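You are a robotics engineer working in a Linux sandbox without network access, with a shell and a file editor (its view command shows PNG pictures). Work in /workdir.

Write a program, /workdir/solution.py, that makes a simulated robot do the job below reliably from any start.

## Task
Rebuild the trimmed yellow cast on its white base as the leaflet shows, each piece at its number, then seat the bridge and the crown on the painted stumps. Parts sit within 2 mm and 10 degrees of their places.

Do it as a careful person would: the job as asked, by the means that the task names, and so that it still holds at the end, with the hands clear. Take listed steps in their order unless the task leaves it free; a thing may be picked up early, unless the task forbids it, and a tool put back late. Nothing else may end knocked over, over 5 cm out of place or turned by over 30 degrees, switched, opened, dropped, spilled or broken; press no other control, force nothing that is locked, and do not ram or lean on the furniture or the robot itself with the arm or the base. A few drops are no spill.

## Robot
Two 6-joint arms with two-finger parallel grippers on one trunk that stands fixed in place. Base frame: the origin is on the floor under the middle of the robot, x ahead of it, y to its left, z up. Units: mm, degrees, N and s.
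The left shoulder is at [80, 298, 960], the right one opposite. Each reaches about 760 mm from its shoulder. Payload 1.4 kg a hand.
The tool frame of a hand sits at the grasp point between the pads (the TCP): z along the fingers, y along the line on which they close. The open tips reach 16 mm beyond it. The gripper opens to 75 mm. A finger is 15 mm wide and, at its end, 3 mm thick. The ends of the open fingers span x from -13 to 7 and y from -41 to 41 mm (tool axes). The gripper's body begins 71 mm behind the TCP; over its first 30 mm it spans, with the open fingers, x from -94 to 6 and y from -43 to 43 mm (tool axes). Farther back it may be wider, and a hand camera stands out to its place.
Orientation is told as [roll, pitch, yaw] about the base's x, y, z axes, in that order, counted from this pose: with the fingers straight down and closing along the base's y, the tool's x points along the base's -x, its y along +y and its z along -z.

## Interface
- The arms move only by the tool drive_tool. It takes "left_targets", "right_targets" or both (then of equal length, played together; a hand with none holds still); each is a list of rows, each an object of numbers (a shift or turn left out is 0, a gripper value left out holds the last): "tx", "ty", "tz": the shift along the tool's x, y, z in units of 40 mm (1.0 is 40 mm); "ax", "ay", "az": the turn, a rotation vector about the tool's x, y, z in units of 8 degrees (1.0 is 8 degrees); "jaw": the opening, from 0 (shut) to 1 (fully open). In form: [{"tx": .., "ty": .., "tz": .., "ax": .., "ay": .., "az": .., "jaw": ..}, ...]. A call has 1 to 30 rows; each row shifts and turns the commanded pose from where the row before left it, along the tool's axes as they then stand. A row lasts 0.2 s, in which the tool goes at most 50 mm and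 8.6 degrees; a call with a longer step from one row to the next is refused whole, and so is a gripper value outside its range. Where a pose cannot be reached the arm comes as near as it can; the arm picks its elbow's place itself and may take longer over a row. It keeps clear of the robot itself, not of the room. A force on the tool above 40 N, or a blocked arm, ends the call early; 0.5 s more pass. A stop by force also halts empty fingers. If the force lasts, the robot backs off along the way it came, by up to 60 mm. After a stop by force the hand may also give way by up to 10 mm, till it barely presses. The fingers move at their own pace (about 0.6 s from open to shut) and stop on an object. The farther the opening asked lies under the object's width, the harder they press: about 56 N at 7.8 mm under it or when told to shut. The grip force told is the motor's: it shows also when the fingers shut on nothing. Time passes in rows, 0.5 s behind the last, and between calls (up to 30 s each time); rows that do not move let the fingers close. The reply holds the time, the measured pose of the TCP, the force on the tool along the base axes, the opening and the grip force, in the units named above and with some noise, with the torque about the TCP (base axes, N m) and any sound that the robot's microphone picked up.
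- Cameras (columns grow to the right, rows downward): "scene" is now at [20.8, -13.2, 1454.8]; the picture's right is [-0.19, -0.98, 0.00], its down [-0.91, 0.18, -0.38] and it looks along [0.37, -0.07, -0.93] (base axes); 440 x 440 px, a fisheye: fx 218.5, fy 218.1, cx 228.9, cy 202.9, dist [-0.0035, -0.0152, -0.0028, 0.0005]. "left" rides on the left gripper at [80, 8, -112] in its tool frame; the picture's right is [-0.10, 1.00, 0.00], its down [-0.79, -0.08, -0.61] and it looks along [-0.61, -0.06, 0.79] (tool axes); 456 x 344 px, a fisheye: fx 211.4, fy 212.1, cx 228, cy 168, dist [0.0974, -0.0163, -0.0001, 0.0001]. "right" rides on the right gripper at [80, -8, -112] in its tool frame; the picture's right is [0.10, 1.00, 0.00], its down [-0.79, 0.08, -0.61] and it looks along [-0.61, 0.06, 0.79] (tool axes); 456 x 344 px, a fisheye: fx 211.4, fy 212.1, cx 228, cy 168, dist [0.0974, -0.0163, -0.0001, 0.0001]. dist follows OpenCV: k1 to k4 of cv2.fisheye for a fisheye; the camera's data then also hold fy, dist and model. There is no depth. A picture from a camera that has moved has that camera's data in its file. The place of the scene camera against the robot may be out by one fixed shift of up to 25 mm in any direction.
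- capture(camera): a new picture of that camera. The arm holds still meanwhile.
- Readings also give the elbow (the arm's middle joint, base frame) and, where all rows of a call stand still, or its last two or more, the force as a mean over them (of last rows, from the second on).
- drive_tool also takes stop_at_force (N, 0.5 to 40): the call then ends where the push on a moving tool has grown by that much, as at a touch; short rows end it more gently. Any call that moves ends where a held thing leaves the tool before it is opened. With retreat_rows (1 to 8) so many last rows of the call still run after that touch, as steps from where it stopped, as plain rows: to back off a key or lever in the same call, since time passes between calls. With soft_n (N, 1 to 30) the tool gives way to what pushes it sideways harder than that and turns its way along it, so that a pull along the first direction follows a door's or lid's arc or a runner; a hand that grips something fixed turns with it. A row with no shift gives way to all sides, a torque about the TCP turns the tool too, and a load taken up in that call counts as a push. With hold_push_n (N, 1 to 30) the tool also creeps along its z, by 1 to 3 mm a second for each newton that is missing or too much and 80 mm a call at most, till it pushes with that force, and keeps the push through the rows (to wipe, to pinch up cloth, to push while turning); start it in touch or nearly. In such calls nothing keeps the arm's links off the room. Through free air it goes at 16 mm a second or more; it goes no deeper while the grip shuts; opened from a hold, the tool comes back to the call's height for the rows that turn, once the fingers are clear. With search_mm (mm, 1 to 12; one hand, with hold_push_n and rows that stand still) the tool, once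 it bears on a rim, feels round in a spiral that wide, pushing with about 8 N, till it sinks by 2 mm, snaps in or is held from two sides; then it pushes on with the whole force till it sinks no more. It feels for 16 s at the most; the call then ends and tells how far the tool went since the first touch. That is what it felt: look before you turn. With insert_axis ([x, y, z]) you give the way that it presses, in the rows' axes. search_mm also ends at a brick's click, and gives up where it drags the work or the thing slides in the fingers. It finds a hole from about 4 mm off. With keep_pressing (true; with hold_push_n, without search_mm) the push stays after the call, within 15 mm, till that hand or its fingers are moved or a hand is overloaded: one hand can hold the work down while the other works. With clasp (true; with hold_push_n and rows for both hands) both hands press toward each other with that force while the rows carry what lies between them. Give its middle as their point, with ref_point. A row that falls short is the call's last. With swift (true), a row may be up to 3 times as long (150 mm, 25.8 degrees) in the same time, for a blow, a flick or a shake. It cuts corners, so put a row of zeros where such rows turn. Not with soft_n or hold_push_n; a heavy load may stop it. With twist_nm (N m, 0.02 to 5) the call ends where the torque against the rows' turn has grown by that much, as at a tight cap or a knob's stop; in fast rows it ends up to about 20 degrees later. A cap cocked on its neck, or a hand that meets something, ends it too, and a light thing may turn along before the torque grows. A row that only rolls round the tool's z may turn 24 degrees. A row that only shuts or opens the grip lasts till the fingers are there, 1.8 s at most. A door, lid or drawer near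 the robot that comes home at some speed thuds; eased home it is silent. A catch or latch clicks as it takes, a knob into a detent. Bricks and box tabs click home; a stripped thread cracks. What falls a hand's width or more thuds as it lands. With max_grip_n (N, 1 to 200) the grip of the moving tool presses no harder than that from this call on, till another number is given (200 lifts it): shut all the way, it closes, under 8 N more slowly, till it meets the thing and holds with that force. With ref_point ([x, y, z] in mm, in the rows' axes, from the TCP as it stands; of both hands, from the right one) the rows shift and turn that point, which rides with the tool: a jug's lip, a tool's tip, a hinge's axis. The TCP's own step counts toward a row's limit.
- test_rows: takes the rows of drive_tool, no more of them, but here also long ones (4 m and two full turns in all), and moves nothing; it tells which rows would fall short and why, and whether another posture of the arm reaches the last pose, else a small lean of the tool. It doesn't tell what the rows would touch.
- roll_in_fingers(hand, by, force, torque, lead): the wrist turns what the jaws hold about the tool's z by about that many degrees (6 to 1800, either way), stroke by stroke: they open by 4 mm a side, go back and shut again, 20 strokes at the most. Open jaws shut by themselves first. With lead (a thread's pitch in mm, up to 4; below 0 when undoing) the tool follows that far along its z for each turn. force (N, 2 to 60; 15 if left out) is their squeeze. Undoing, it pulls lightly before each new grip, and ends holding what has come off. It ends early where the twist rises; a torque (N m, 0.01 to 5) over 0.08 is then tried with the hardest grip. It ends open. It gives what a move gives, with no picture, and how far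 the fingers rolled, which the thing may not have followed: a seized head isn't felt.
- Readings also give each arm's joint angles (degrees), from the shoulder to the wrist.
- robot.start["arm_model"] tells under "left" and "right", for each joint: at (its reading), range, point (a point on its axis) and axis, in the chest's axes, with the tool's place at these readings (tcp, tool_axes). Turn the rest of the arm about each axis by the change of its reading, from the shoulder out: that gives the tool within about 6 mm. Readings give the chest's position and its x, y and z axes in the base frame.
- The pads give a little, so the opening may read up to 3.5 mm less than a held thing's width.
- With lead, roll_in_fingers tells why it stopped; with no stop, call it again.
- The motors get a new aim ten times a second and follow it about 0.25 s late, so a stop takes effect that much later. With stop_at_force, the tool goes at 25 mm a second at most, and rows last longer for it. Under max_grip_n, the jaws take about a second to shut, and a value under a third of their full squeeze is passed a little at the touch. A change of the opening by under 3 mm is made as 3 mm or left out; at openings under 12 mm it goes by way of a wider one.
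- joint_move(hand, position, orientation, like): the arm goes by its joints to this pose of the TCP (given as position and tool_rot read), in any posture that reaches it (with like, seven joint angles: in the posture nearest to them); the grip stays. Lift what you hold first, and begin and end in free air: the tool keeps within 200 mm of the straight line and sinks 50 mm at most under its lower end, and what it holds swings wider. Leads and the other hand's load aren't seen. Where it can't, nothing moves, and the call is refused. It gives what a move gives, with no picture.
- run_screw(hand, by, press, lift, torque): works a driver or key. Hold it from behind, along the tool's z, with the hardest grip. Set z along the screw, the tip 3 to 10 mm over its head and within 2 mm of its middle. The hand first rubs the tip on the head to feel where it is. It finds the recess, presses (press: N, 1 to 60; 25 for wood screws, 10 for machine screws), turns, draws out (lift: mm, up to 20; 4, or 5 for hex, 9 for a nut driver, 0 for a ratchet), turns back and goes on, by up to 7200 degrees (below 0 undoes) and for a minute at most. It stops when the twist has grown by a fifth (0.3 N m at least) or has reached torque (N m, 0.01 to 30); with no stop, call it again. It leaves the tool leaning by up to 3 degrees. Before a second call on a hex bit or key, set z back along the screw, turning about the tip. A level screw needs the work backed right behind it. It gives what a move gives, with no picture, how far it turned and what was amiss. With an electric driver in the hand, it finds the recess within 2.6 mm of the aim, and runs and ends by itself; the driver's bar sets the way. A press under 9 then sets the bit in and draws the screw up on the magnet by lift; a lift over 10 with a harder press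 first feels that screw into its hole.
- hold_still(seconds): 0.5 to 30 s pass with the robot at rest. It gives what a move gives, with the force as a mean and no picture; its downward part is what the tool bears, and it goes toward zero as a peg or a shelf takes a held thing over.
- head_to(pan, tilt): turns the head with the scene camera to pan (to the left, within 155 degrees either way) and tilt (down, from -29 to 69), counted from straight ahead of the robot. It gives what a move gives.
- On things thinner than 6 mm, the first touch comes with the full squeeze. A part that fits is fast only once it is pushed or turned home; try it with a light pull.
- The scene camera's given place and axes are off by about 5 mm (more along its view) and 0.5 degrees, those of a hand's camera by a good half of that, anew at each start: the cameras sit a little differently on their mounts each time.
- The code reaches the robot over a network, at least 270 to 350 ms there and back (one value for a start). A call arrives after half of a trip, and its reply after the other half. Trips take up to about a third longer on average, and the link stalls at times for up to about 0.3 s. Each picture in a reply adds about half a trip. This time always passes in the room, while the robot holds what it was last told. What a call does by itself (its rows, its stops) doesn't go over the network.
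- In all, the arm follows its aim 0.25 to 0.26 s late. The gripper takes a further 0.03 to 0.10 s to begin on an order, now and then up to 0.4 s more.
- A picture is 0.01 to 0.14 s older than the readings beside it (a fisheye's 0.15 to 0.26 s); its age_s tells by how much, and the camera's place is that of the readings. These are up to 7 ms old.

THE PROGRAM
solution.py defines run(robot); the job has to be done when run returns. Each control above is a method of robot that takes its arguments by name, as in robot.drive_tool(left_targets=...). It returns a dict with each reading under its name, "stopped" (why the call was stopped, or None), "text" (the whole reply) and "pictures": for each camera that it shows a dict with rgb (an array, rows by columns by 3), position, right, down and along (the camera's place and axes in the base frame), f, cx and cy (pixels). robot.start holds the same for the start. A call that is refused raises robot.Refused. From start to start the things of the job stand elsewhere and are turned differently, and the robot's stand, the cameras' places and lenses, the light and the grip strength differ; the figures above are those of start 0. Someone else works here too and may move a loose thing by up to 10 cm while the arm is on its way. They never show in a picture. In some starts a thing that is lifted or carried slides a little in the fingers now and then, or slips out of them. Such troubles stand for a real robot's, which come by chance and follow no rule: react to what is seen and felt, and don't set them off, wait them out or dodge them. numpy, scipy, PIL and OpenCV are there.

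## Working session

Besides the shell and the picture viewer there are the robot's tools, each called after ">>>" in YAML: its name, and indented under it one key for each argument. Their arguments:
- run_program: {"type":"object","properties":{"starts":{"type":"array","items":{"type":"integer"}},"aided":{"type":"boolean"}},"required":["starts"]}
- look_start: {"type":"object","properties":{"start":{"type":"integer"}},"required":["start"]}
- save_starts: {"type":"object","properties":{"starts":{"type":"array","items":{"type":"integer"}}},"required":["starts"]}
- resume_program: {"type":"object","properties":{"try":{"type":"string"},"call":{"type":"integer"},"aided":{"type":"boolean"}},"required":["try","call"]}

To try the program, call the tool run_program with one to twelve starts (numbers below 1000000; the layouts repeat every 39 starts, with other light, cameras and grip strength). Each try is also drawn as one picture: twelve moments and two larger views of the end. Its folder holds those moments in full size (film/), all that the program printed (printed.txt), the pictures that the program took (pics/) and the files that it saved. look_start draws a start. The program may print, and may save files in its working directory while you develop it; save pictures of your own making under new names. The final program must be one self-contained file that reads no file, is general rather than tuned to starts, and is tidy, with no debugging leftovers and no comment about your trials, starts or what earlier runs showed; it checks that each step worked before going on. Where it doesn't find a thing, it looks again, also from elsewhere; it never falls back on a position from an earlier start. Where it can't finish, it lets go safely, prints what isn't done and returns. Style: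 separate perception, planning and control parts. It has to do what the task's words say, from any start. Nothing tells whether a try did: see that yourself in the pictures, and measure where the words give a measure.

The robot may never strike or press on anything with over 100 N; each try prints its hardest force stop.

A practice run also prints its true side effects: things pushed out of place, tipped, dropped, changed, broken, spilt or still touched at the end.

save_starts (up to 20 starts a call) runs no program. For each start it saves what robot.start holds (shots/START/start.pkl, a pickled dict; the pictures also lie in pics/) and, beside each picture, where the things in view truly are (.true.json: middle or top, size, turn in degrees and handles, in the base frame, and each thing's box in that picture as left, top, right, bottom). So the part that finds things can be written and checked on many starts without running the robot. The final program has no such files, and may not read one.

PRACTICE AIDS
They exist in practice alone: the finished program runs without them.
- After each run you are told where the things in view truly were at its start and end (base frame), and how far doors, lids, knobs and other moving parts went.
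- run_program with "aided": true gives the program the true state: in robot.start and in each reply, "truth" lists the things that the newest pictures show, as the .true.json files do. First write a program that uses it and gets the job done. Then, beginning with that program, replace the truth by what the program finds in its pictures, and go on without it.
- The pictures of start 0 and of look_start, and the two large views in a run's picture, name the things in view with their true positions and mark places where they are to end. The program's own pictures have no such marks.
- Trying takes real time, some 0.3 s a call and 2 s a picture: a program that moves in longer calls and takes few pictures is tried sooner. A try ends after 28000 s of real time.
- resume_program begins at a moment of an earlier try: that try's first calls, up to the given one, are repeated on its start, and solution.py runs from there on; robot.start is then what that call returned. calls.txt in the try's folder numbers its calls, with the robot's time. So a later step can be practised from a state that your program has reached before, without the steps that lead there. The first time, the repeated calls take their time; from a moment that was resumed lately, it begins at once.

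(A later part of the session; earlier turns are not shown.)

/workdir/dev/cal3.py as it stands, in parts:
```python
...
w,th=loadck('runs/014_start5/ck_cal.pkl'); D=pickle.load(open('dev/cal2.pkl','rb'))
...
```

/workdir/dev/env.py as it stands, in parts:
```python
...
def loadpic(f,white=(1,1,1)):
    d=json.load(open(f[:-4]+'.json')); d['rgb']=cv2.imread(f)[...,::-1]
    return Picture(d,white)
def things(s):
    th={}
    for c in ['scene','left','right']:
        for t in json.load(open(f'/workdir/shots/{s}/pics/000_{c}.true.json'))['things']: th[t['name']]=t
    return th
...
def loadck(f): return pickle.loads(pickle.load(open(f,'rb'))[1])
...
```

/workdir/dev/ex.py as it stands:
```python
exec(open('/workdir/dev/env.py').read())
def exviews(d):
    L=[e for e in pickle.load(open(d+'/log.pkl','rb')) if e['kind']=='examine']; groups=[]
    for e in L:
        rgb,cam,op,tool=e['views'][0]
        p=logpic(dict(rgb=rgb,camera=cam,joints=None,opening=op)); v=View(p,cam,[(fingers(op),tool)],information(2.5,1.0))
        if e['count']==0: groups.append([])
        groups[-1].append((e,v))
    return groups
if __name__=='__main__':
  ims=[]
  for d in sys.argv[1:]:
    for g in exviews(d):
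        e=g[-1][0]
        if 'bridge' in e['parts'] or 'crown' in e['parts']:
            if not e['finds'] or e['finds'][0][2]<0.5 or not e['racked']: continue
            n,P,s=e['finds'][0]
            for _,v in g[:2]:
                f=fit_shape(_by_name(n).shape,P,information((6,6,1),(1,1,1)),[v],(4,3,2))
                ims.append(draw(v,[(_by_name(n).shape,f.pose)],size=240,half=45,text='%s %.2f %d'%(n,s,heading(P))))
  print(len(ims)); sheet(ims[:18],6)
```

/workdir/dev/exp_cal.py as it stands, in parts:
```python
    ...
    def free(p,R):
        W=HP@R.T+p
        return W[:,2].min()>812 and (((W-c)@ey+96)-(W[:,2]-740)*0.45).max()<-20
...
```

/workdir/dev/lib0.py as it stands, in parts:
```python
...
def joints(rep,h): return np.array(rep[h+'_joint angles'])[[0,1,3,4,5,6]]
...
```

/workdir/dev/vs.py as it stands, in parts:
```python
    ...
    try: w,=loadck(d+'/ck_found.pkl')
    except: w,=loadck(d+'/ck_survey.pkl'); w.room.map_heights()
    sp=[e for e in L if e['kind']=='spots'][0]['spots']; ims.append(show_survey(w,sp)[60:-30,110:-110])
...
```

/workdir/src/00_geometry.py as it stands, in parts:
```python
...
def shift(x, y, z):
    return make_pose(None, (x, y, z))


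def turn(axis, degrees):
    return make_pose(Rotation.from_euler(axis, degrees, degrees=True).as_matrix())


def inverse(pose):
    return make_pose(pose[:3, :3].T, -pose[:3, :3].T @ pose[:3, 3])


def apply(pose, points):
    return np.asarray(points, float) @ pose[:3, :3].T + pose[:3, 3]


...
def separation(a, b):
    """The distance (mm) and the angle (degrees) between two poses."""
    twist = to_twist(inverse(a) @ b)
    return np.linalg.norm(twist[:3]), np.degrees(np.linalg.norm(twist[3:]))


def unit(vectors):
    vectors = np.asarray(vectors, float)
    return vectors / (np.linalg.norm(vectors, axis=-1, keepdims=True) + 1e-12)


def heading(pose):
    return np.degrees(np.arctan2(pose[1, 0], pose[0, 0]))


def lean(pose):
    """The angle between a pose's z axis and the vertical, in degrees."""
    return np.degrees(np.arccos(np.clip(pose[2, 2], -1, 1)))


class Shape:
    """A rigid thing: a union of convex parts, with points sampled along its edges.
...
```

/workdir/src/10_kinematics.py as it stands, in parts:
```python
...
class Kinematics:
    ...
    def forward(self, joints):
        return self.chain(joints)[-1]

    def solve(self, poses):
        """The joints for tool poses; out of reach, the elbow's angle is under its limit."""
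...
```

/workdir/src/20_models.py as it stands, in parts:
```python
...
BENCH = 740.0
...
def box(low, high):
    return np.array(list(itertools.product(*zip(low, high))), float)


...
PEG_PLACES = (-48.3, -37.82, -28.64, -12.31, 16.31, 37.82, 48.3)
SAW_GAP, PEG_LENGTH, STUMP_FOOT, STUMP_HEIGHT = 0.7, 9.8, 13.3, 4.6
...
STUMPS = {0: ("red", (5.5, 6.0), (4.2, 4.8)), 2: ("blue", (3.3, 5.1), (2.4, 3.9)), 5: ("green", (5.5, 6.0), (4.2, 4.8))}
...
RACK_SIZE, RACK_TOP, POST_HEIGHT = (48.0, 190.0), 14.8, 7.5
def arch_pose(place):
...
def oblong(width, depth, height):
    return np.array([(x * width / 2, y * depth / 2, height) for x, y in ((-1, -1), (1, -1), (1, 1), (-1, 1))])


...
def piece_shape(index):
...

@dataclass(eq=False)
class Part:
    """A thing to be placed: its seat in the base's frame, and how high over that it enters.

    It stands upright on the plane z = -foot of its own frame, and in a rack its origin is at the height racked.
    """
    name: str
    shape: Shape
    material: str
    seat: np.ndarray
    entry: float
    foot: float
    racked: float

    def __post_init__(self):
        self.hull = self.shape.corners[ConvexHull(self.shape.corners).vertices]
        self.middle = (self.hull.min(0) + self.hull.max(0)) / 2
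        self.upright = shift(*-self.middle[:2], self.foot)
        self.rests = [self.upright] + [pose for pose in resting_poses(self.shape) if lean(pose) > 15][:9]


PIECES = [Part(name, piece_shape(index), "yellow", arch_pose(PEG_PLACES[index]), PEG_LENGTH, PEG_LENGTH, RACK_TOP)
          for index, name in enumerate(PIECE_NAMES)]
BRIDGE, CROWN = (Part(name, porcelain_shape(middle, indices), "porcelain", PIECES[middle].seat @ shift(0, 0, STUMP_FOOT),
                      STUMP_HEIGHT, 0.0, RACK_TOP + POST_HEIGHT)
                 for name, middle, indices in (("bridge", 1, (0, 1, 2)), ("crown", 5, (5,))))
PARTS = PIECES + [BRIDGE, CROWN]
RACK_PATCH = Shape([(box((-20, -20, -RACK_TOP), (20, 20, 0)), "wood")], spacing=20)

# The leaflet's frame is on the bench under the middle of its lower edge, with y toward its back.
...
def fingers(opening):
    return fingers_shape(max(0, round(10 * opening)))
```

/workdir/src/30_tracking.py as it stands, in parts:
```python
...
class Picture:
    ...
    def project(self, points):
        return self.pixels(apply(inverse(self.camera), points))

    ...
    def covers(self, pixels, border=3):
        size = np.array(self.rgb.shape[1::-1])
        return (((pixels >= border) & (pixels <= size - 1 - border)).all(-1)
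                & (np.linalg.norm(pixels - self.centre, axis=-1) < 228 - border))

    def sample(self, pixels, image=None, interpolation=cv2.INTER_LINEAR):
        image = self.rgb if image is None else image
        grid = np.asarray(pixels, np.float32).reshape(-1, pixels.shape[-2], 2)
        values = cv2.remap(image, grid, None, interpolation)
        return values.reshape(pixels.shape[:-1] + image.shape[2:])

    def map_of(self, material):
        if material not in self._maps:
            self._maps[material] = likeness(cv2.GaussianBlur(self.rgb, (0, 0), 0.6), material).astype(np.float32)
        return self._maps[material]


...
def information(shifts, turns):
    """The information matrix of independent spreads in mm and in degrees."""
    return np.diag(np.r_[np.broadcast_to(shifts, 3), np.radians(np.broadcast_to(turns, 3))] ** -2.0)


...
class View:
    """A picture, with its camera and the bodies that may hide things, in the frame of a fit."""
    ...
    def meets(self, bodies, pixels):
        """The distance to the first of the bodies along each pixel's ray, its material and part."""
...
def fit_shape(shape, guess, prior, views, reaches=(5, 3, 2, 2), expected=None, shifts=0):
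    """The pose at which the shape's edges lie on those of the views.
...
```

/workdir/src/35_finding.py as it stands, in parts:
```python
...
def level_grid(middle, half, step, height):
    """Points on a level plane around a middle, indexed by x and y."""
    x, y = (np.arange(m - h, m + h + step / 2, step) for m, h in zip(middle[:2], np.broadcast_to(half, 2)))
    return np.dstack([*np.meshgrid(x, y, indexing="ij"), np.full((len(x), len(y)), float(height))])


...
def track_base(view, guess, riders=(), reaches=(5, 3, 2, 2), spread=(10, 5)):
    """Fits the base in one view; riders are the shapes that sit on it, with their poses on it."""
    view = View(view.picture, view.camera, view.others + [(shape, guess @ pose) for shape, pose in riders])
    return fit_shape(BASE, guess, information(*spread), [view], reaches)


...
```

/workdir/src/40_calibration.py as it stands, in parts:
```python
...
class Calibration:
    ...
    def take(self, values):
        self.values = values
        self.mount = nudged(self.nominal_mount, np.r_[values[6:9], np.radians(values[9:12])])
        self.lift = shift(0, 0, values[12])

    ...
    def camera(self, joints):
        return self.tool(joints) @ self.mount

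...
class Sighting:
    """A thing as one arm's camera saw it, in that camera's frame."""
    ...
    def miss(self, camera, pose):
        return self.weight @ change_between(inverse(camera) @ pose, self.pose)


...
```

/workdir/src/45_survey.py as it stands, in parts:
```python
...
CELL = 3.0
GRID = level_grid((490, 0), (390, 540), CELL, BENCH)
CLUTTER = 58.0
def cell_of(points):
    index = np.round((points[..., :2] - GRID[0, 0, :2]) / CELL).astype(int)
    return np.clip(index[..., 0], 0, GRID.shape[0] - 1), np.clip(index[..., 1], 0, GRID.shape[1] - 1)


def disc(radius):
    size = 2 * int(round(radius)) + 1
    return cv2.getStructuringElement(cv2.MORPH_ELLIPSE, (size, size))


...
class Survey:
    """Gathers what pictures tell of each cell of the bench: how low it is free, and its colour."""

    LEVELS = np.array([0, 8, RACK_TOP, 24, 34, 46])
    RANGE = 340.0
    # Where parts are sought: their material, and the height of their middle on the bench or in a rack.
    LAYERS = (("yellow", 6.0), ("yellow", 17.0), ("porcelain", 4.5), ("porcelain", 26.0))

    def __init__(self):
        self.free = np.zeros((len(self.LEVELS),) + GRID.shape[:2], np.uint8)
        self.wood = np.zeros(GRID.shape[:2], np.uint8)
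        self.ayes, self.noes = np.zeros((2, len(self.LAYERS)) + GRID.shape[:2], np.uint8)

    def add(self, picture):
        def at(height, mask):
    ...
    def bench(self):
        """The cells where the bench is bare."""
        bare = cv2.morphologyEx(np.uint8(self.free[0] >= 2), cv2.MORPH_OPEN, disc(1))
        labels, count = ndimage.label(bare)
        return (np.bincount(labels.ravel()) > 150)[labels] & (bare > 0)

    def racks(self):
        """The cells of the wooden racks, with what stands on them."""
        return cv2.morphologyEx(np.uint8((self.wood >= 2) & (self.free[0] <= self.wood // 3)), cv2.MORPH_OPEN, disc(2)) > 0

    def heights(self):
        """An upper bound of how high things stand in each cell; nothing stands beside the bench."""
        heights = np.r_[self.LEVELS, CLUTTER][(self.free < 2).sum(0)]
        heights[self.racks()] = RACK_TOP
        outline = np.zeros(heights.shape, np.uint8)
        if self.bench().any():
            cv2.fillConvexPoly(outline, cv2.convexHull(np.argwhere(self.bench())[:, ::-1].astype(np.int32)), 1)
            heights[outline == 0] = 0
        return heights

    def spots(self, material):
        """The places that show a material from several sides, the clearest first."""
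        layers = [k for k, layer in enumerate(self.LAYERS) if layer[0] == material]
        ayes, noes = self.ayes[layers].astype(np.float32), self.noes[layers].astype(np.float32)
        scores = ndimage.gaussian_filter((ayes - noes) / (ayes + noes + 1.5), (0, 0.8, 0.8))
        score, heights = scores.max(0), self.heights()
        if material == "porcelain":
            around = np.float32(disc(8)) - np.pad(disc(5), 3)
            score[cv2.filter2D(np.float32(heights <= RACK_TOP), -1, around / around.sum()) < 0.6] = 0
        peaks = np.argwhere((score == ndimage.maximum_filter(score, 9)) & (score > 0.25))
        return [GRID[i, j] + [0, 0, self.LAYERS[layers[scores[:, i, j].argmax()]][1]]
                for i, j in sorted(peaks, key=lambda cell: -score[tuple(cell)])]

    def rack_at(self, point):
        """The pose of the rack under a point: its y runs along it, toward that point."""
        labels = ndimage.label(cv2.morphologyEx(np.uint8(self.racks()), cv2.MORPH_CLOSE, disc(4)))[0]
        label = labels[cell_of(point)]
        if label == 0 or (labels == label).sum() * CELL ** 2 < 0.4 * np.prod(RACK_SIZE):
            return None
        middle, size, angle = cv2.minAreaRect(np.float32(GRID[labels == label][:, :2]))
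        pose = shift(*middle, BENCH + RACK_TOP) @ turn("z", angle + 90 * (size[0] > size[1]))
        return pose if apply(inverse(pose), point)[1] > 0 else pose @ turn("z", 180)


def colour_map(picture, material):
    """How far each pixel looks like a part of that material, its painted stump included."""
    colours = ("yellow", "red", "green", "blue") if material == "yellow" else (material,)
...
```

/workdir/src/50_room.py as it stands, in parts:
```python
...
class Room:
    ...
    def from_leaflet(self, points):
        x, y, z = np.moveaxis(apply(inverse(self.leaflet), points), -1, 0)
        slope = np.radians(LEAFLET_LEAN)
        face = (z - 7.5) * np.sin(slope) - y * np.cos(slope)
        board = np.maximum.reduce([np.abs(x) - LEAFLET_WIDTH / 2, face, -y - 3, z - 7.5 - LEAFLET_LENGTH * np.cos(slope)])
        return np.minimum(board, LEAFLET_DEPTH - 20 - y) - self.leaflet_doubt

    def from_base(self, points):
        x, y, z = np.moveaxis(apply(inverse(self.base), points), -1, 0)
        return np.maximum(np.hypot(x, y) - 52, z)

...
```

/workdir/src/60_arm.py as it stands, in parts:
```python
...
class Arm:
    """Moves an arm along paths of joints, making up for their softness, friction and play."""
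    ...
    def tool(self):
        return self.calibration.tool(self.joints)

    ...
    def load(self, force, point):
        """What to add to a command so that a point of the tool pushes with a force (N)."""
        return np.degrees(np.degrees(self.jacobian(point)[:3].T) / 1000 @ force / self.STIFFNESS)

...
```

View /workdir/dev/a.png

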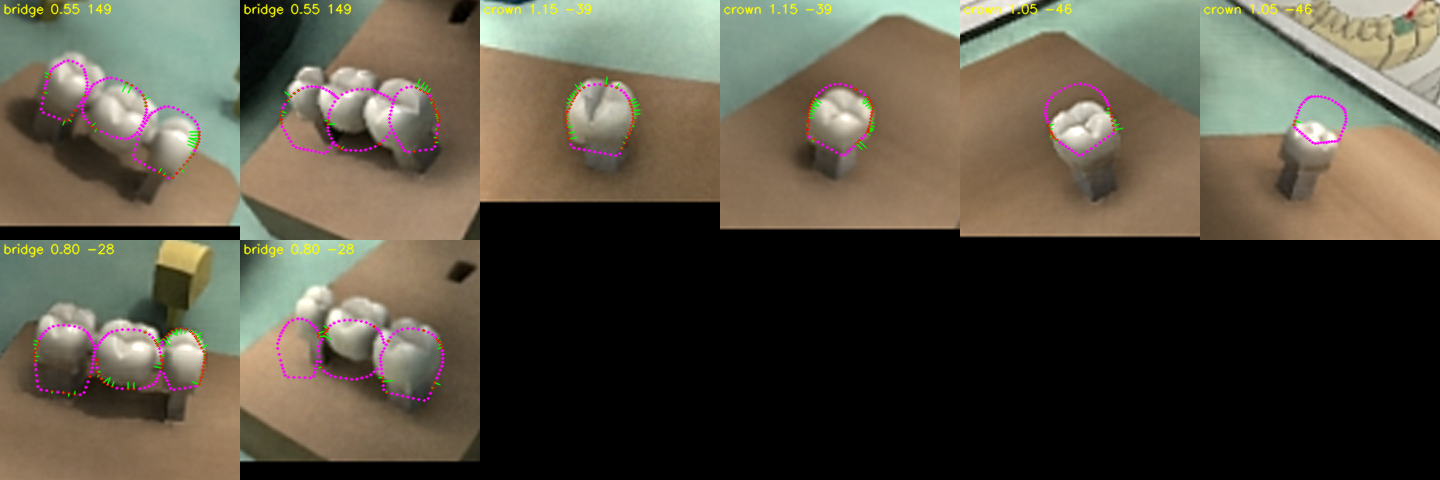

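```bash
cd /workdir && cp -r src /tmp/src_old && python - <<'E'
import re
s=open('src/20_models.py').read()
s=s.replace('''@dataclass(eq=False)
class Part:''','''def rack_shape(middle=None, indices=()):
    """The bit of a rack under a part, in that part's frame, with the posts for those porcelain teeth."""
    top = -POST_HEIGHT if indices else 0.0
    posts = [(apply(inverse(arch_pose(PEG_PLACES[middle])) @ arch_pose(PEG_PLACES[index]),
                    np.vstack([oblong(*STUMPS[index][1], z) for z in (top, 0)])), "porcelain") for index in indices]
    return Shape([(box((-20, -20, top - RACK_TOP), (20, 20, top)), "wood")] + posts, spacing=20)


@dataclass(eq=False)
class Part:''')
s=s.replace('''    It stands upright on the plane z = -foot of its own frame, and in a rack its origin is at the height racked.
    """''','''    It stands upright on the plane z = -foot of its own frame. In a rack, its origin is at the height racked.
    """''')
s=s.replace('''    racked: float

''','''    racked: float
    rack: Shape

''')
s=s.replace('''PIECES = [Part(name, piece_shape(index), "yellow", arch_pose(PEG_PLACES[index]), PEG_LENGTH, PEG_LENGTH, RACK_TOP)
''','''PIECES = [Part(name, piece_shape(index), "yellow", arch_pose(PEG_PLACES[index]), PEG_LENGTH, PEG_LENGTH, RACK_TOP, rack_shape())
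''')
s=s.replace('''STUMP_HEIGHT, 0.0, RACK_TOP + POST_HEIGHT)''','''STUMP_HEIGHT, 0.0, RACK_TOP + POST_HEIGHT, rack_shape(middle, [k for k in indices if k in STUMPS]))''')
s=s.replace('''RACK_PATCH = Shape([(box((-20, -20, -RACK_TOP), (20, 20, 0)), "wood")], spacing=20)
''','')
open('src/20_models.py','w').write(s)

s=open('src/45_survey.py').read()
a=s.index('    def racks(self):'); 
s=s[:a]+'''    def racks(self):
        """The cells of the wooden racks, with what stands on them."""
        wood = cv2.morphologyEx(np.uint8((self.wood >= 2) & (self.free[0] <= self.wood // 3)), cv2.MORPH_OPEN, disc(2))
        labels, count = ndimage.label(cv2.morphologyEx(wood, cv2.MORPH_CLOSE, disc(7)) & np.uint8(self.free[0] <= 2 + self.wood // 3))
        return ndimage.binary_fill_holes((np.bincount(labels.ravel()) > 150)[labels] & (labels > 0))

    def extent(self):
        """The cells within the outline of the bench, as far as it was seen."""
        cells = np.zeros(GRID.shape[:2], np.uint8)
        if self.bench().any():
            cv2.fillConvexPoly(cells, cv2.convexHull(np.argwhere(self.bench())[:, ::-1].astype(np.int32)), 1)
        return cells > 0

    def heights(self):
        """An upper bound of how high things stand in each cell; nothing stands beside the bench."""
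        heights = np.r_[self.LEVELS, CLUTTER][(self.free < 2).sum(0)]
        heights[self.racks()] = RACK_TOP
        return np.where(self.extent() | ~self.bench().any(), heights, 0)

    def spots(self, material):
        """The places that show a material from several sides, the clearest first."""
        layers = [k for k, layer in enumerate(self.LAYERS) if layer[0] == material]
        ayes, noes = self.ayes[layers].astype(np.float32), self.noes[layers].astype(np.float32)
        scores = ndimage.gaussian_filter((ayes - noes) / (ayes + noes + 1.5), (0, 0.8, 0.8)) * self.extent()
        if material == "porcelain":
            around = np.float32(disc(8)) - np.pad(disc(5), 3)
            scores[0] *= cv2.filter2D(np.float32(self.bench() | self.racks()), -1, around / around.sum()) > 0.7
            scores[1] *= cv2.erode(np.uint8(self.racks()), disc(2))
        score, spots = scores.max(0), []
        while score.max() > 0.25 and len(spots) < 20:
            cell = np.unravel_index(score.argmax(), score.shape)
            spots.append(GRID[cell] + [0, 0, self.LAYERS[layers[scores[(slice(None), *cell)].argmax()]][1]])
            score[np.linalg.norm(GRID - GRID[cell], axis=2) < 16] = 0
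        return spots

    def rack_heading(self, point):
        """The heading of the rack under a point, as an angle of its short side, or None."""
        labels = ndimage.label(self.racks())[0]
        cells = GRID[(labels == labels[cell_of(point)]) & (labels > 0)]
        if len(cells) * CELL ** 2 < 0.4 * np.prod(RACK_SIZE):
            return None
        _, size, angle = cv2.minAreaRect(np.float32(cells[:, :2]))
        return angle + 90 * (size[0] > size[1])


def colour_map(picture, material):
    """How far each pixel looks like a part of that material, its painted stump included."""
    colours = ("yellow", "red", "green", "blue") if material == "yellow" else (material,)
    return np.max([picture.map_of(colour) for colour in colours], 0)


class Patch:
    """What a view shows of a material around a point, squared to the line of sight, to match outlines with."""

    STEP, HALF = 0.7, 36

    def __init__(self, view, material, point, reach):
        self.eye, self.point, self.margin = view.camera[:3, 3], point, int(reach / self.STEP)
        self.distance, along = np.linalg.norm(point - self.eye), unit(point - self.eye)
        across = unit(np.cross(along, view.camera[:3, 1]))
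        self.axes = np.array([across, np.cross(along, across), along])
        cells = np.arange(-self.HALF - self.margin, self.HALF + self.margin + 1) * self.STEP
        points = point + np.dstack(np.meshgrid(cells, cells)) @ self.axes[:2]
        pixels = view.picture.pixels(apply(inverse(view.camera), points))
        depth, known, _ = (a.reshape(pixels.shape[:2]) for a in view.meets(view.others, pixels.reshape(-1, 2)))
        telling = view.picture.covers(pixels) & (depth > self.distance - 8) & (known != material)
        colour = view.picture.sample(pixels, colour_map(view.picture, material))
        self.gains = np.float32(np.clip(4 * (colour - 0.35), -1, 1) * telling)
        self.penalty = 0.15 * ((np.mgrid[-self.margin:self.margin + 1, -self.margin:self.margin + 1] * self.STEP) ** 2).sum(0)

    def match(self, lumps):
        """The area (square mm) that convex lumps explain where they fit best, and the shift to there."""
        middle, mask = np.vstack(lumps).mean(0), np.zeros((2 * self.HALF + 1,) * 2, np.uint8)
        aside = (self.point - middle) @ self.axes[:2].T @ self.axes[:2]
        for points in lumps:
            local = (points + aside - self.eye) @ self.axes.T
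            cells = local[:, :2] / local[:, 2:] * self.distance / self.STEP + self.HALF
            cv2.fillConvexPoly(mask, cv2.convexHull(np.int32(16 * cells)), 1, shift=4)
        scores = cv2.matchTemplate(self.gains, np.float32(mask), cv2.TM_CCORR) * self.STEP ** 2 - self.penalty
        row, column = np.unravel_index(scores.argmax(), scores.shape)
        move = (np.array([column, row]) - self.margin) * self.STEP @ self.axes[:2]
        return scores[row, column], aside + move * ((middle - self.eye) @ self.axes[2]) / self.distance


def number_contrast(view, pose, side):
    """How much darker than its face the number's place shows on the outer (-1) or inner (1) face, or None."""
    normal = side * pose[:3, 1]
    if normal @ unit(view.camera[:3, 3] - pose[:3, 3]) < 0.4:
        return None
    points = apply(inverse(view.camera) @ pose @ shift(0, 7 * side, 5) @ turn("x", 90), level_grid((0, 0), (1.8, 2.7), 0.3, 0))
    red = view.picture.sample(view.picture.pixels(points))[..., 0]
    return 1 - np.percentile(red, 12) / max(np.percentile(red, 88), 1)


def agreement(part, fit, views):
    """How well a fitted part explains the views: by its edges, its area, its stump's colour and its number."""
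    overlaps, stump, numbers = [], [], []
    for view, pose in zip(views, fit.poses):
        corners = view.picture.pixels(apply(inverse(view.camera) @ pose, part.hull))
        grid = np.moveaxis(np.mgrid[tuple(slice(int(low) - 8, int(high) + 9) for low, high in zip(corners.min(0), corners.max(0)))], 0, -1)
        _, material, index = (a.reshape(grid.shape[:2]) for a in view.meets([(part.shape, pose)] + view.others, grid.reshape(-1, 2)))
        drawn = (index >= 0) & view.picture.covers(grid)
        near = (cv2.dilate(np.uint8(drawn), disc(8)) > 0) & (drawn | (material != part.material)) & view.picture.covers(grid)
        seen = near & (view.picture.sample(grid, colour_map(view.picture, part.material)) > 0.35)
        overlaps.append((drawn & seen).sum() / ((drawn | seen).sum() + 1))
        if part.material == "yellow":
            for colour in ("red", "green", "blue"):
                painted, due = seen & (view.picture.sample(grid, view.picture.map_of(colour)) > 0.4), drawn & (material == colour)
                stump.append([(painted & due).sum(), (painted | due).sum()])
            contrasts = [(side, number_contrast(view, pose, side)) for side in (-1, 1)]
            numbers += [-side * np.clip(contrast - 0.2, -0.15, 0.15) for side, contrast in contrasts if contrast is not None]
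    matched, due = np.sum(stump + [[10, 10]], 0)
    return np.mean(overlaps) + 0.5 * fit.support + 0.3 * (matched / due - 1) + np.sum(numbers) / max(1, len(numbers))


@dataclass
class Find:
    """A part as it was found, in a rack or not, and the height of the surface below it."""
    part: Part
    pose: np.ndarray
    racked: bool = False
    floor: float = BENCH
    score: float = 0.0

    @property
    def middle(self):
        return apply(self.pose, self.part.middle)

    def lumps(self):
        """The convex lumps of it that can show."""
        return [apply(self.pose, points) for points in self.part.shape.parts if not self.racked or points[:, 2].min() > -1]

    def seen_in(self, view):
        """That view, with the rack as one more body that hides things."""
        return View(view.picture, view.camera, view.others + [(self.part.rack, self.pose)] * self.racked, view.steadiness)

    def prior(self, across, up, yaw):
        tilt = 1.0 if lean(self.pose) < 1 else 3.0 if self.part.material == "yellow" else 8.0
        return information((across, across, up), (tilt, tilt, yaw))

    def moved_to(self, pose, score=0.0):
        """The find at a fitted pose, put back on what bears it."""
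        if lean(self.pose) < 1:
            pose = shift(*pose[:2, 3], self.pose[2, 3]) @ turn("z", heading(pose))
        else:
            pose = shift(0, 0, self.floor - apply(pose, self.part.hull)[:, 2].min()) @ pose
        return Find(self.part, pose, self.racked, self.floor, score)


def level_shift(views, point, moves):
    """The level shift of a point that agrees best with those that the views show across their lines of sight."""
    sights = [unit(point - view.camera[:3, 3]) for view in views]
    rows = np.vstack([(np.eye(3) - np.outer(sight, sight))[:, :2] for sight in sights])
    return np.r_[np.linalg.solve(rows.T @ rows + 0.02 * np.eye(2), rows.T @ np.concatenate(moves)), 0]


def refit(guess, views, patches, across, up, yaw):
    """Fits a find anew, from where its outline matches the views' colours."""
    moves = np.array([patch.match(guess.lumps())[1] for patch in patches])
    step = level_shift(views, guess.middle, moves)
    guess = guess.moved_to(shift(*step) @ guess.pose)
    sights = unit([guess.middle - view.camera[:3, 3] for view in views])
    rest = moves - step - ((moves - step) * sights).sum(1, keepdims=True) * sights
    views = [guess.seen_in(view) for view in views]
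    fit = fit_shape(guess.part.shape, guess.pose, guess.prior(across, up, yaw), views, (4, 3, 2), shifts=rest)
    return guess.moved_to(fit.pose, agreement(guess.part, fit, views)), fit


def identify(parts, views, point, racked, floor, yaws):
    """Which of the parts, all of one material, lies at a point and how: the likely finds, the best first."""
    patches = [Patch(view, parts[0].material, point, 13) for view in views]
    guesses = []
    for part in parts:
        for rest in [shift(0, 0, part.racked - RACK_TOP - part.foot) @ part.upright] if racked else part.rests:
            finds = [Find(part, shift(*point[:2], floor) @ turn("z", yaw) @ rest, racked, floor) for yaw in yaws]
            area = np.array([sum(patch.match(find.lumps())[0] for patch in patches) for find in finds])
            best = (area >= np.maximum(np.roll(area, 1), np.roll(area, -1))) | (len(yaws) < 8)
            guesses += [(area[k], finds[k]) for k in np.flatnonzero(best & (area > 15 * len(views)))]
    guesses = sorted(guesses, key=lambda item: -item[0])[:8 + 2 * len(parts)]
    return sorted((refit(guess, views, patches, 6, 1.0, 15)[0] for _, guess in guesses), key=lambda find: -find.score)
'''
open('src/45_survey.py','w').write(s)
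E
cat > dev/t_id.py <<'E'
exec(open('/workdir/dev/ex.py').read().split("if __name__")[0])
ims=[]
for d,s in (('runs/021_start5',5),('runs/021_start7',7)):
    w,=loadck(d+'/ck_survey.pkl'); sv=w.room.survey; th=things(s)
    for m in ('yellow','porcelain'):
        sp=[p for p in sv.spots(m) if w.room.from_base(p)>4 and w.room.from_leaflet(p)+w.room.leaflet_doubt>8]
        print(m,[tuple(np.int32(p)) for p in np.array(sp).tolist()].__repr__().replace('np.int32','').replace('(','').replace(')',''))
    for g in exviews(d):
        e=g[0][0]; pt=e['point']; racked=bool(sv.racks()[cell_of(pt)]); por='crown' in e['parts'] or 'bridge' in e['parts']
        if por and not (racked and len(g)>1): continue
        parts=PARTS[7:] if por else PIECES; hd=sv.rack_heading(pt) if racked else None
        yaws=range(0,360,12) if hd is None else (hd,hd+180); t0=time.time(); vs=[v for _,v in g[:2]]
        F=identify(parts,vs,pt,racked,BENCH+RACK_TOP*racked,yaws)
        if not F: print('none',pt); continue
        f=F[0]; riv=[x for x in F if x.part is not f.part or separation(x.pose,f.pose)[1]>40]
        t=th.get(f.part.name) or th.get('porcelain '+f.part.name) or {}
        print('%.1fs'%(time.time()-t0),f.part.name,'%.2f'%f.score,racked,hd and round(hd),f.middle.round(),round(heading(f.pose)),round(lean(f.pose)),'| true',t.get('centre'),t.get('yaw'),'| rival',[(x.part.name[:5],round(float(x.score),2)) for x in riv[:1]])
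E
python dev/t_id.py
```

```text
yellow [364, 153, 757, 466, 243, 757, 415, 276, 757, 454, 33, 746, 259, 57, 757, 382, 72, 757, 538, -135, 757, 559, -144, 757, 349, 162, 757, 448, 18, 746, 418, 294, 746, 472, 258, 746]
porcelain [409, 213, 766, 562, 21, 766, 520, 165, 744, 400, 234, 744, 421, 234, 744, 595, 42, 766, 424, 207, 766, 538, 123, 744, 529, 150, 744, 583, -84, 744, 457, 33, 744, 487, 186, 744, 511, -45, 766, 541, -12, 766, 439, 216, 744, 523, -33, 766, 334, 165, 744]
0.5s short front piece 1.52 True 137 [358. 153. 760.] -44 0 | true [358.0, 145.0, 760.0] -45.0 | rival [('long ', 1.17)]
3.0s blue die 1.28 False None [465. 241. 754.] 34 0 | true [467.0, 228.0, 754.0] 32.0 | rival [('blue ', 1.01)]
2.9s gap piece 1.48 False None [416. 276. 751.] 115 0 | true [420.0, 264.0, 751.0] 113.0 | rival [('gap p', 1.2)]
2.9s molar piece 1.43 False None [453.  26. 745.] 143 90 | true [447.0, 14.0, 745.0] 144.0 | rival [('molar', 1.18)]
2.9s red die 1.29 False None [257.  62. 754.] -115 0 | true [252.0, 52.0, 754.0] -119.0 | rival [('gap p', 1.0)]
2.8s green die 1.33 False None [382.  72. 754.] 177 0 | true [378.0, 60.0, 754.0] 174.0 | rival [('red d', 0.99)]
2.9s long front piece 1.44 False None [ 548. -138.  755.] 156 0 | true [535.0, -156.0, 755.0] 154.0 | rival [('short', 1.25)]
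0.1s bridge 1.13 True 137 [409. 213. 766.] -44 0 | true [410.0, 200.0, 766.0] -45.0 | rival [('crown', 0.92)]
0.1s crown 1.14 True 137 [562.  20. 766.] -40 0 | true None None | rival [('crown', 1.14)]
yellow [517, 93, 757, 493, -192, 757, 427, 12, 757, 475, -192, 757, 508, -117, 757, 457, -117, 757, 547, -273, 746, 367, 57, 757, 487, -207, 746, 562, -279, 746, 415, 24, 757, 502, -213, 746, 523, 108, 746, 541, -258, 757, 541, -132, 757, 472, -213, 746]
porcelain [637, -87, 766, 481, 66, 766, 613, -15, 744, 619, 0, 744, 625, -234, 744, 475, 81, 766, 610, -36, 744, 628, -24, 744, 622, -66, 744, 676, -66, 766, 643, -51, 744, 634, -105, 766, 607, 21, 744, 571, -159, 766, 490, 87, 744]
2.8s gap piece 1.20 False None [516.  91. 751.] 122 0 | true [504.0, 111.0, 751.0] 125.0 | rival [('gap p', 1.08)]
3.2s long front piece 1.51 False None [ 482. -193.  755.] 8 0 | true [482.0, -177.0, 755.0] 9.0 | rival [('short', 1.3)]
0.5s short front piece 1.26 True 132 [424.  16. 760.] -50 0 | true [415.0, 29.0, 760.0] -46.0 | rival [('long ', 1.06)]
2.9s red die 1.20 False None [ 507. -116.  754.] -147 0 | true [504.0, -100.0, 754.0] -145.0 | rival [('gap p', 0.91)]
2.9s blue die 1.14 False None [ 459. -116.  754.] -43 0 | true [454.0, -101.0, 754.0] -40.0 | rival [('blue ', 0.86)]
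3.0s molar piece 1.20 False None [ 552. -279.  745.] 69 91 | true [555.0, -258.0, 745.0] -115.0 | rival [('red d', 1.07)]
3.1s green die 1.33 False None [368.  64. 754.] 115 0 | true [357.0, 71.0, 754.0] 118.0 | rival [('gap p', 1.04)]
0.1s crown 1.11 True 131 [640. -87. 766.] -35 0 | true None None | rival [('crown', 1.11)]
0.1s bridge 1.10 True 132 [481.  68. 766.] -50 0 | true [469.0, 83.0, 766.0] -46.0 | rival [('crown', 0.91)]
0.1s bridge 0.39 True 131 [679. -65. 766.] -50 0 | true [469.0, 83.0, 766.0] -46.0 | rival [('bridg', 0.38)]
```

```bash
cd /workdir && python - <<'E'
exec(open('dev/env.py').read())
for d,s in (('runs/021_start5',5),('runs/021_start7',7)):
    w,=loadck(d+'/ck_survey.pkl'); th=things(s)
    print(w.room.base[:3,3],heading(w.room.base),th['white cast base']['centre'],th['white cast base']['yaw'], w.room.leaflet[:3,3],heading(w.room.leaflet))
    for a in w.arms: print(a.calibration.values)
E
cat dev/cal3.py | head -30; cat shots/5/pics/000_scene.true.json | head -c 900
```

```text
[470.34 127.3  794.  ] -129.9240639669815 [467.0, 113.0, 767.0] -132.0 [641.84 120.8  740.  ] -41.66666666666664
[-2.45 -0.59  0.64  0.89 -0.21  1.75  0.36  1.69 -1.06 -0.46  0.23  0.07 -3.07]
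[ 2.45 -0.15  0.06 -4.48  1.3  -2.41 -3.32 -2.16  3.86 -0.26  0.   -0.61  1.42]
[551.28 -17.07 794.  ] -68.52064008867943 [542.0, 2.0, 767.0] -66.0 [692.78 -13.07 740.  ] -45.83333333333329
[ 1.85 -0.06 -0.92 -3.19  0.04  1.44 -0.61 -2.55 -1.79  0.08  0.46  0.15 -0.88]
[-3.28 -0.84  0.8   1.03 -2.2   1.83  1.92 -3.6   3.52 -0.5   0.03 -0.46 -3.21]
exec(open('/workdir/dev/env.py').read())
w,th=loadck('runs/014_start5/ck_cal.pkl'); D=pickle.load(open('dev/cal2.pkl','rb'))
cal={a.hand:a.calibration for a in w.arms}; names=['base','green','blue','long','bridge','crown']
Z=dict(base=794,green=749.8,blue=749.8,long=749.8,bridge=762.3,crown=762.3)
def cam(h,v,q,extra):
    c=cal[h]; c.take(v[:13]); qq=q+c.offsets(q)
    if extra:
        sh,el,end,wr,T=c.kinematics.chain(qq); r=lambda a,b:np.hypot(*(a-c.kinematics.root)[:2])-np.hypot(*(b-c.kinematics.root)[:2])
        qq=qq+np.array([0,v[13]*(r(wr,sh)-350)/200,v[14]*(r(wr,el)-230)/200,v[15]*np.sin(np.radians(qq[1:4].sum()-180)),v[16]*np.sin(np.radians(qq[4]-90)),0])+v[17:23]*(q-[0,40,70,50,90,0])/50
        return shift(v[23],v[24],0)@c.lift@c.kinematics.forward(qq)@c.mount
    return c.lift@c.kinematics.forward(qq)@c.mount
for use,extra in((['base'],0),(names,0),(names,1),(names,2),(names,3)):
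    SP=np.r_[Calibration.SPREAD,[.6]*4 if extra else [1e-3]*4,[.5 if extra==3 else 1e-3]*6,[2 if extra>1 else 1e-3]*2]
    x0=np.r_[np.concatenate([[*P[:2,3],heading(P)] for P in [[d[5] for d in D if d[1]==n][0] for n in names]]),np.zeros(2*len(SP))]
    def miss(x):
        V=dict(zip(('left','right'),x[18:].reshape(2,-1))); out=[]
        for h,k,q,pose,W,_ in D:
            i=names.index(k); P=shift(x[3*i],x[3*i+1],Z[k])@turn('z',x[3*i+2]); out.append(change_between(inverse(cam(h,V[h],q,extra))@P,pose))
        return out,V
    def res(x):
        m,V=miss(x); r=[d[4]@e*(1 if d[1] in use else 1e-3) for d,e in zip(D,m)]
        for h in V: cal[h].take(V[h][:13]); r+=[V[h]/SP,cal[h].fingers.miss(cal[h].mount,np.eye(4))]
        return np.concatenate(r)
    x=least_squares(res,x0,method='lm').x; m,V=miss(x); m=np.array(m)
    print(use[-1],extra,'chi',np.sqrt((res(x)**2).mean()).round(2))
    for n in names: k=[d[1]==n for d in D]; print('   ',n,np.sqrt((m[k]**2).mean(0))*[1,1,1,57,57,57],x[3*names.index(n):][:3])
    for h in V: print(V[h])
{"time_s": 0.0, "things": [{"name": "white cast base", "centre": [467.0, 113.0, 767.0], "size": [100.0, 100.0, 54.0], "yaw": -132.0, "tilt": 0, "foot_top_z": [740.0, 794.0], "box": [186, 142, 213, 170]}, {"name": "red die", "centre": [252.0, 52.0, 754.0], "size": [10.0, 14.0, 28.0], "yaw": -119.0, "tilt": 0, "foot_top_z": [740.0, 768.0]}, {"name": "gap piece", "centre": [420.0, 264.0, 751.0], "size": [11.0, 14.0, 22.0], "yaw": 113.0, "tilt": 0, "foot_top_z": [740.0, 762.0]}, {"name": "blue die", "centre": [467.0, 228.0, 754.0], "size": [8.0, 14.0, 28.0], "yaw": 32.0, "tilt": 0, "foot_top_z": [740.0, 768.0]}, {"name": "short front piece", "centre": [358.0, 145.0, 760.0], "size": [31.0, 16.0, 31.0], "yaw": -45.0, "tilt": 0, "foot_top_z":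 [745.0, 776.0]}, {"name": "long front piece", "centre": [535.0, -156.0, 755.0], "size": [38.0, 18.0, 31.0], "yaw": 154.0, "tilt": 0, "foot_top_z": [740.0,
```

```bash
cd /workdir && cat > dev/t_cal.py <<'E'
exec(open('/workdir/dev/env.py').read())
for d,s in (('runs/021_start5',5),('runs/021_start7',7)):
    w,=loadck(d+'/ck_survey.pkl'); th=things(s); b=th['white cast base']; S=[]
    n=pickle.load(open(d+'/ck_survey.pkl','rb'))[0]
    for a in w.arms:
        c=a.calibration
        for f in sorted(glob.glob(d+'/pics/*_%s.png'%a.hand))[:9]:
            p=loadpic(f,c.white); p.joints=c.kinematics.solve(p.camera@inverse(c.nominal_mount)); raw=p.camera; p.camera=c.camera(p.joints)
            v=View(p,p.camera); fit=track_base(v,w.room.base)
            if fit.support>0.6 and fit.evidence>40:
                S.append(Sighting(c,v,fit)); rawb=raw@S[-1].pose
                print(a.hand,f[-14:],p.joints.round(),'raw base',(rawb[:3,3]-[*b['centre'][:2],794]).round(1),round(heading(rawb)-b['yaw'],1),'tool err',(c.tool(p.joints)-c.kinematics.forward(p.joints))[:3,3].round())
    cs=[a.calibration for a in w.arms]
    for fixed in (0,1):
        def res(x):
            for c,v in zip(cs,x[3:].reshape(2,-1)): c.take(v)
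            B=shift(x[0],x[1],794)@turn('z',x[2])
            return np.concatenate([s.miss(s.calibration.camera(s.joints),B) for s in S]+[c.values/c.SPREAD for c in cs]+[c.fingers.miss(c.mount,np.eye(4)) for c in cs]+[(x[:3]-[*b['centre'][:2],b['yaw']])*(2 if fixed else 1e-4)])
        r=least_squares(res,np.r_[b['centre'][:2],b['yaw'],np.zeros(26)],method='lm'); print(fixed,len(S),'chi2',(r.fun**2).sum().round(1),r.x[:3]); print(r.x[3:].reshape(2,-1))
E
python dev/t_cal.py
```

```text
left s/000_left.png [-8.  9. 95. 76. 90. -8.] raw base [-3.  -6.1 -3.1] -2.2 tool err [-8.  8. -1.]
left s/009_left.png [25. 48. 58. 62. 88. -8.] raw base [ 3.2 -7.8  0.2] -2.3 tool err [ 1. 19. -2.]
left s/012_left.png [26. 34. 83. 41. 86. -8.] raw base [ 4.6 -8.8  1.8] -2.0 tool err [ 1. 19. -2.]
left s/015_left.png [ 31.  31.  98.  42. 128. 105.] raw base [ 3.4 -5.2  3.1] -2.0 tool err [ 2. 20. -2.]
left s/019_left.png [  18.   28.  104.   39.   52. -108.] raw base [ 1.3 -7.5  2.2] -2.2 tool err [ 0. 18. -2.]
left s/023_left.png [ 33.  63.  41.  78. 129.  64.] raw base [ 2.7 -4.6  1.5] -2.2 tool err [ 4. 20. -3.]
left s/026_left.png [ 10.  31. 105.  22.  85.  75.] raw base [ 4.4 -2.9  0.6] -1.7 tool err [-0. 18. -1.]
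left s/029_left.png [ 18.  56.  52.  73.  52. -66.] raw base [ 0.3 -7.9  0.5] -2.3 tool err [ 2. 19. -1.]
left s/031_left.png [ 27.  21. 117.   6.  71. -57.] raw base [ 2.9 -9.5  4.2] -1.9 tool err [ 1. 19. -3.]
right /036_right.png [46. 62. 43. 42. 85. -8.] raw base [ -5.5 -14.5  -6.1] -2.1 tool err [-5. 25.  8.]
right /038_right.png [ 53.  65.  32.  58. 102. -17.] raw base [ -2.5 -19.8  -5.6] -2.4 tool err [-5. 26.  7.]
right /041_right.png [ 46.  65.  38.  67. 117. 108.] raw base [  6.1 -11.1  -2.8] -2.8 tool err [-4. 27.  5.]
right /049_right.png [ 44.  53.  63.  34. 109.  60.] raw base [ 1.5 -9.3 -5.8] -2.3 tool err [-4. 25.  9.]
right /052_right.png [ 48.  54.  64.  43.  81. -78.] raw base [  4.  -21.7  -7.8] -2.7 tool err [-3. 27.  8.]
right /056_right.png [33. 62. 48. 52. 85. 83.] raw base [ 3.3 -5.7  1. ] -2.6 tool err [-2. 24.  4.]
right /059_right.png [ 48.  51.  69.  25.  83. -35.] raw base [ -0.6 -17.5  -9.8] -2.2 tool err [-4. 25. 10.]
0 16 chi2 467.5 [ 469.43  126.88 -130.1 ]
[[-2.59 -0.28  0.86  0.54 -0.43  1.42  1.12  1.98 -0.83 -0.2   0.   -0.09  0.3 ]
 [ 2.58 -0.37  0.4  -4.61  1.41 -3.02 -3.19 -1.06  3.58 -0.17  0.13  0.16  0.98]]
1 16 chi2 777.0 [ 467.83  118.27 -131.18]
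[[-1.49 -0.03  0.39  0.65 -0.43  1.48  0.97  2.1  -0.83 -0.19  0.04 -0.02  0.06]
 [ 2.19 -2.59  2.21 -3.81  1.58 -3.17 -2.91  0.09  3.72 -0.02 -0.03  0.89 -8.9 ]]
left s/010_left.png [33. 61. 36. 60. 86. -9.] raw base [ 5.9  8.6 -7.2] -1.9 tool err [  1. -24.   5.]
left s/012_left.png [30. 51. 61. 39. 84. -9.] raw base [ 5.9  8.5 -9.6] -1.9 tool err [  3. -24.   8.]
left s/015_left.png [ 36.  68.  32.  74. 129. 105.] raw base [ 0.2 11.1 -7.5] -1.8 tool err [  4. -25.   5.]
left s/019_left.png [  26.   63.   42.   70.   52. -106.] raw base [ 4.3 -2.4 -5.6] -1.7 tool err [  3. -21.   4.]
left s/023_left.png [ 31.  51.  68.  32. 109.  55.] raw base [  2.2  11.6 -11.4] -1.5 tool err [  4. -25.  10.]
left s/026_left.png [ 38.  55.  62.  44.  82. -81.] raw base [ 7.4  1.9 -7.6] -2.0 tool err [  1. -24.   7.]
left s/030_left.png [22. 66. 37. 55. 89. 58.] raw base [ 1.2  7.8 -8.8] -1.9 tool err [  5. -23.   7.]
left s/033_left.png [ 29.  55.  62.  48. 106. 101.] raw base [ -1.6   8.4 -11.5] -1.9 tool err [  6. -24.   8.]
right /038_right.png [31. 67. 32. 47. 85. -8.] raw base [4.4 6.7 5.6] 0.6 tool err [  7. -27.  -4.]
right /040_right.png [36. 51. 57. 39. 99. 10.] raw base [5.7 6.3 8.8] 0.3 tool err [  7. -25.  -4.]
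right /043_right.png [ 38.  61.  43.  65. 130. 104.] raw base [1.2 5.7 9.3] 1.3 tool err [  8. -26.  -5.]
right /047_right.png [  28.   55.   58.   57.   54. -107.] raw base [2.4 6.4 5.2] 1.2 tool err [  6. -24.  -0.]
right /050_right.png [ 35.  44.  80.  20.  73. -57.] raw base [2.6 9.  9.6] 0.4 tool err [  7. -25.  -3.]
right /054_right.png [25. 47. 76. 34. 96. 99.] raw base [1.8 3.7 2.8] 1.3 tool err [  5. -25.  -1.]
right /057_right.png [23. 70. 32. 57. 82. 60.] raw base [3.1 5.3 0.9] 1.6 tool err [  7. -26.  -0.]
right /059_right.png [ 33.  48.  72.  25. 112.  55.] raw base [2.7 5.2 8.2] 0.1 tool err [  7. -26.  -4.]
0 16 chi2 347.1 [550.71 -16.18 -68.4 ]
[[ 1.72 -0.34 -0.84 -2.91  0.12  1.67 -0.37 -2.32 -1.76  0.1   0.42  0.31 -2.64]
 [-3.29 -0.77  0.68  1.14 -2.18  1.85  1.98 -3.77  3.57 -0.58 -0.03 -0.48 -3.06]]
1 16 chi2 931.4 [546.43  -3.57 -67.4 ]
[[  0.9   -3.64   1.41  -1.44   0.16   1.33  -0.17  -2.93  -1.72   0.11   0.29  -0.19 -19.41]
 [ -1.96  -0.05   0.12   0.83  -2.12   1.94   1.94  -3.25   3.58  -0.43  -0.01  -0.29   0.11]]
```

```bash
cd /workdir && cat > dev/t_cal.py <<'E'
exec(open('/workdir/dev/env.py').read())
for d,s in (('runs/021_start5',5),('runs/021_start7',7)):
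    w,=loadck(d+'/ck_survey.pkl'); th=things(s); b=th['white cast base']; S=[]
    n=pickle.load(open(d+'/ck_survey.pkl','rb'))[0]
    for a in w.arms:
        c=a.calibration; prev=a.kinematics.solve(w.PARKED[a.hand])
        for f in sorted(glob.glob(d+'/pics/*_%s.png'%a.hand))[1:60]:
            p=loadpic(f,c.white); q=c.kinematics.solve(p.camera@inverse(c.nominal_mount)); p.joints=q-Arm.PLAY*np.clip((q-prev)/0.6,-1,1); prev=q; p.camera=c.camera(p.joints)
            if np.linalg.norm(p.camera[:3,3]-w.room.base[:3,3])>260 or not p.covers(p.project(w.room.base[:3,3]),60): continue
            v=View(p,p.camera); fit=track_base(v,w.room.base)
            if fit.support>0.75 and fit.evidence>40: S.append(Sighting(c,v,fit))
    cs=[a.calibration for a in w.arms]
    for fixed,sx in ((0,1e-3),(1,1e-3),(0,10),(1,10)):
        def res(x):
            for c,v in zip(cs,x[3:].reshape(2,-1)): c.take(v[:13]); c.lift=shift(v[13],v[14],v[12]); c.ex=v[13:]
            B=shift(x[0],x[1],794)@turn('z',x[2])
            return np.concatenate([s.miss(s.calibration.camera(s.joints),B) for s in S]+[np.r_[c.values/c.SPREAD,c.ex/sx] for c in cs]+[c.fingers.miss(c.mount,np.eye(4)) for c in cs]+[(x[:3]-[*b['centre'][:2],b['yaw']])*(2 if fixed else 1e-4)])
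        r=least_squares(res,np.r_[b['centre'][:2],b['yaw'],np.zeros(30)],method='lm',loss='linear'); print(fixed,sx,len(S),'chi2',(r.fun**2).sum().round(1),r.x[:3]-[*b['centre'][:2],b['yaw']]); print(r.x[3:].reshape(2,-1))
E
python dev/t_cal.py; python - <<'E'
import pickle,numpy as np
np.set_printoptions(suppress=True,precision=2,linewidth=200)
for s in (5,7,0):
    d=pickle.load(open(f'/workdir/shots/{s}/start.pkl','rb'))
    print([ (h,d['arm_model'][h]['joints'][0] if 'joints' in d['arm_model'][h] else list(d['arm_model'][h])) for h in ('left','right')],d['chest position'])
E
```

```text
0 0.001 26 chi2 1582.3 [ 3.26 14.8   2.51]
[[-2.65 -0.58  0.6   1.04 -0.34  1.99  0.78  1.52 -1.06 -0.6   0.09  0.15 -3.66  0.   -0.  ]
 [ 2.49 -0.13 -0.32 -4.2   1.21 -2.77 -3.36 -2.3   3.43 -0.35  0.02 -0.6  -0.58 -0.    0.  ]]
1 0.001 26 chi2 2138.9 [3.27 8.3  1.99]
[[-1.89 -0.13 -0.02  1.14 -0.36  2.02  0.64  1.18 -1.   -0.7   0.11  0.03 -3.15  0.   -0.  ]
 [ 2.06 -1.62  1.03 -3.83  1.23 -2.79 -3.14 -2.28  3.39 -0.34 -0.08 -0.59 -6.91 -0.   -0.  ]]
0 10 26 chi2 1580.7 [5.93 5.99 1.29]
[[-1.44 -0.58  0.6   1.04 -0.34  1.99  0.78  1.52 -1.06 -0.6   0.09  0.15 -3.67  6.44 -0.12]
 [ 1.26 -0.13 -0.31 -4.2   1.2  -2.77 -3.36 -2.32  3.43 -0.35  0.02 -0.6  -0.6  -6.43  0.12]]
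1 10 26 chi2 1583.4 [ 0.04 -0.    0.35]
[[ -0.5   -0.58   0.6    1.04  -0.34   1.99   0.78   1.53  -1.06  -0.6    0.09   0.15  -3.67   3.57   0.52]
 [  0.33  -0.13  -0.31  -4.2    1.21  -2.77  -3.36  -2.3    3.43  -0.35   0.02  -0.6   -0.6  -19.06   0.99]]
0 0.001 22 chi2 1503.0 [  9.92 -21.5   -2.25]
[[ 1.95  0.63 -1.43 -3.49  0.08  1.49 -0.01 -3.2  -2.15 -0.05  0.38 -0.15  2.07 -0.    0.  ]
 [-3.71 -1.    1.34  0.6  -2.18  2.18  2.23 -5.63  4.03 -1.03 -0.31 -1.26 -2.59  0.   -0.  ]]
1 0.001 22 chi2 2442.1 [ 6.01 -7.83 -1.24]
[[  0.99  -2.83   1.52  -2.59   0.04   0.97   0.48  -3.93  -2.12  -0.03   0.17  -0.75 -12.94  -0.     0.  ]
 [ -2.28  -0.2    0.56   0.35  -2.12   2.16   2.14  -4.79   3.99  -0.84  -0.23  -0.89   0.08   0.     0.  ]]
0 10 22 chi2 1494.2 [ 9.38 -9.87 -0.96]
[[ 0.81  0.71 -1.45 -3.56  0.11  1.52 -0.   -3.41 -2.15 -0.11  0.38 -0.23  2.67 -7.01  1.89]
 [-2.12 -0.96  1.36  0.5  -2.12  2.2   2.25 -5.16  4.   -0.92 -0.3  -1.06 -2.3   7.   -1.9 ]]
1 10 22 chi2 1496.9 [ 0.05 -0.01 -0.11]
[[ -0.03   0.7   -1.44  -3.56   0.11   1.52   0.    -3.43  -2.15  -0.11   0.38  -0.23   2.64 -20.81   4.38]
 [ -1.27  -0.96   1.36   0.49  -2.12   2.2    2.25  -5.16   4.    -0.92  -0.3   -1.06  -2.3    2.1    0.78]]
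[('left', ['at', 'range', 'point', 'axis', 'slides', 'tcp', 'tool_axes']), ('right', ['at', 'range', 'point', 'axis', 'slides', 'tcp', 'tool_axes'])] [0.1, -0.2, 960.0]
[('left', ['at', 'range', 'point', 'axis', 'slides', 'tcp', 'tool_axes']), ('right', ['at', 'range', 'point', 'axis', 'slides', 'tcp', 'tool_axes'])] [-0.1, 0.1, 960.0]
[('left', ['at', 'range', 'point', 'axis', 'slides', 'tcp', 'tool_axes']), ('right', ['at', 'range', 'point', 'axis', 'slides', 'tcp', 'tool_axes'])] [-0.0, -0.1, 960.1]
```

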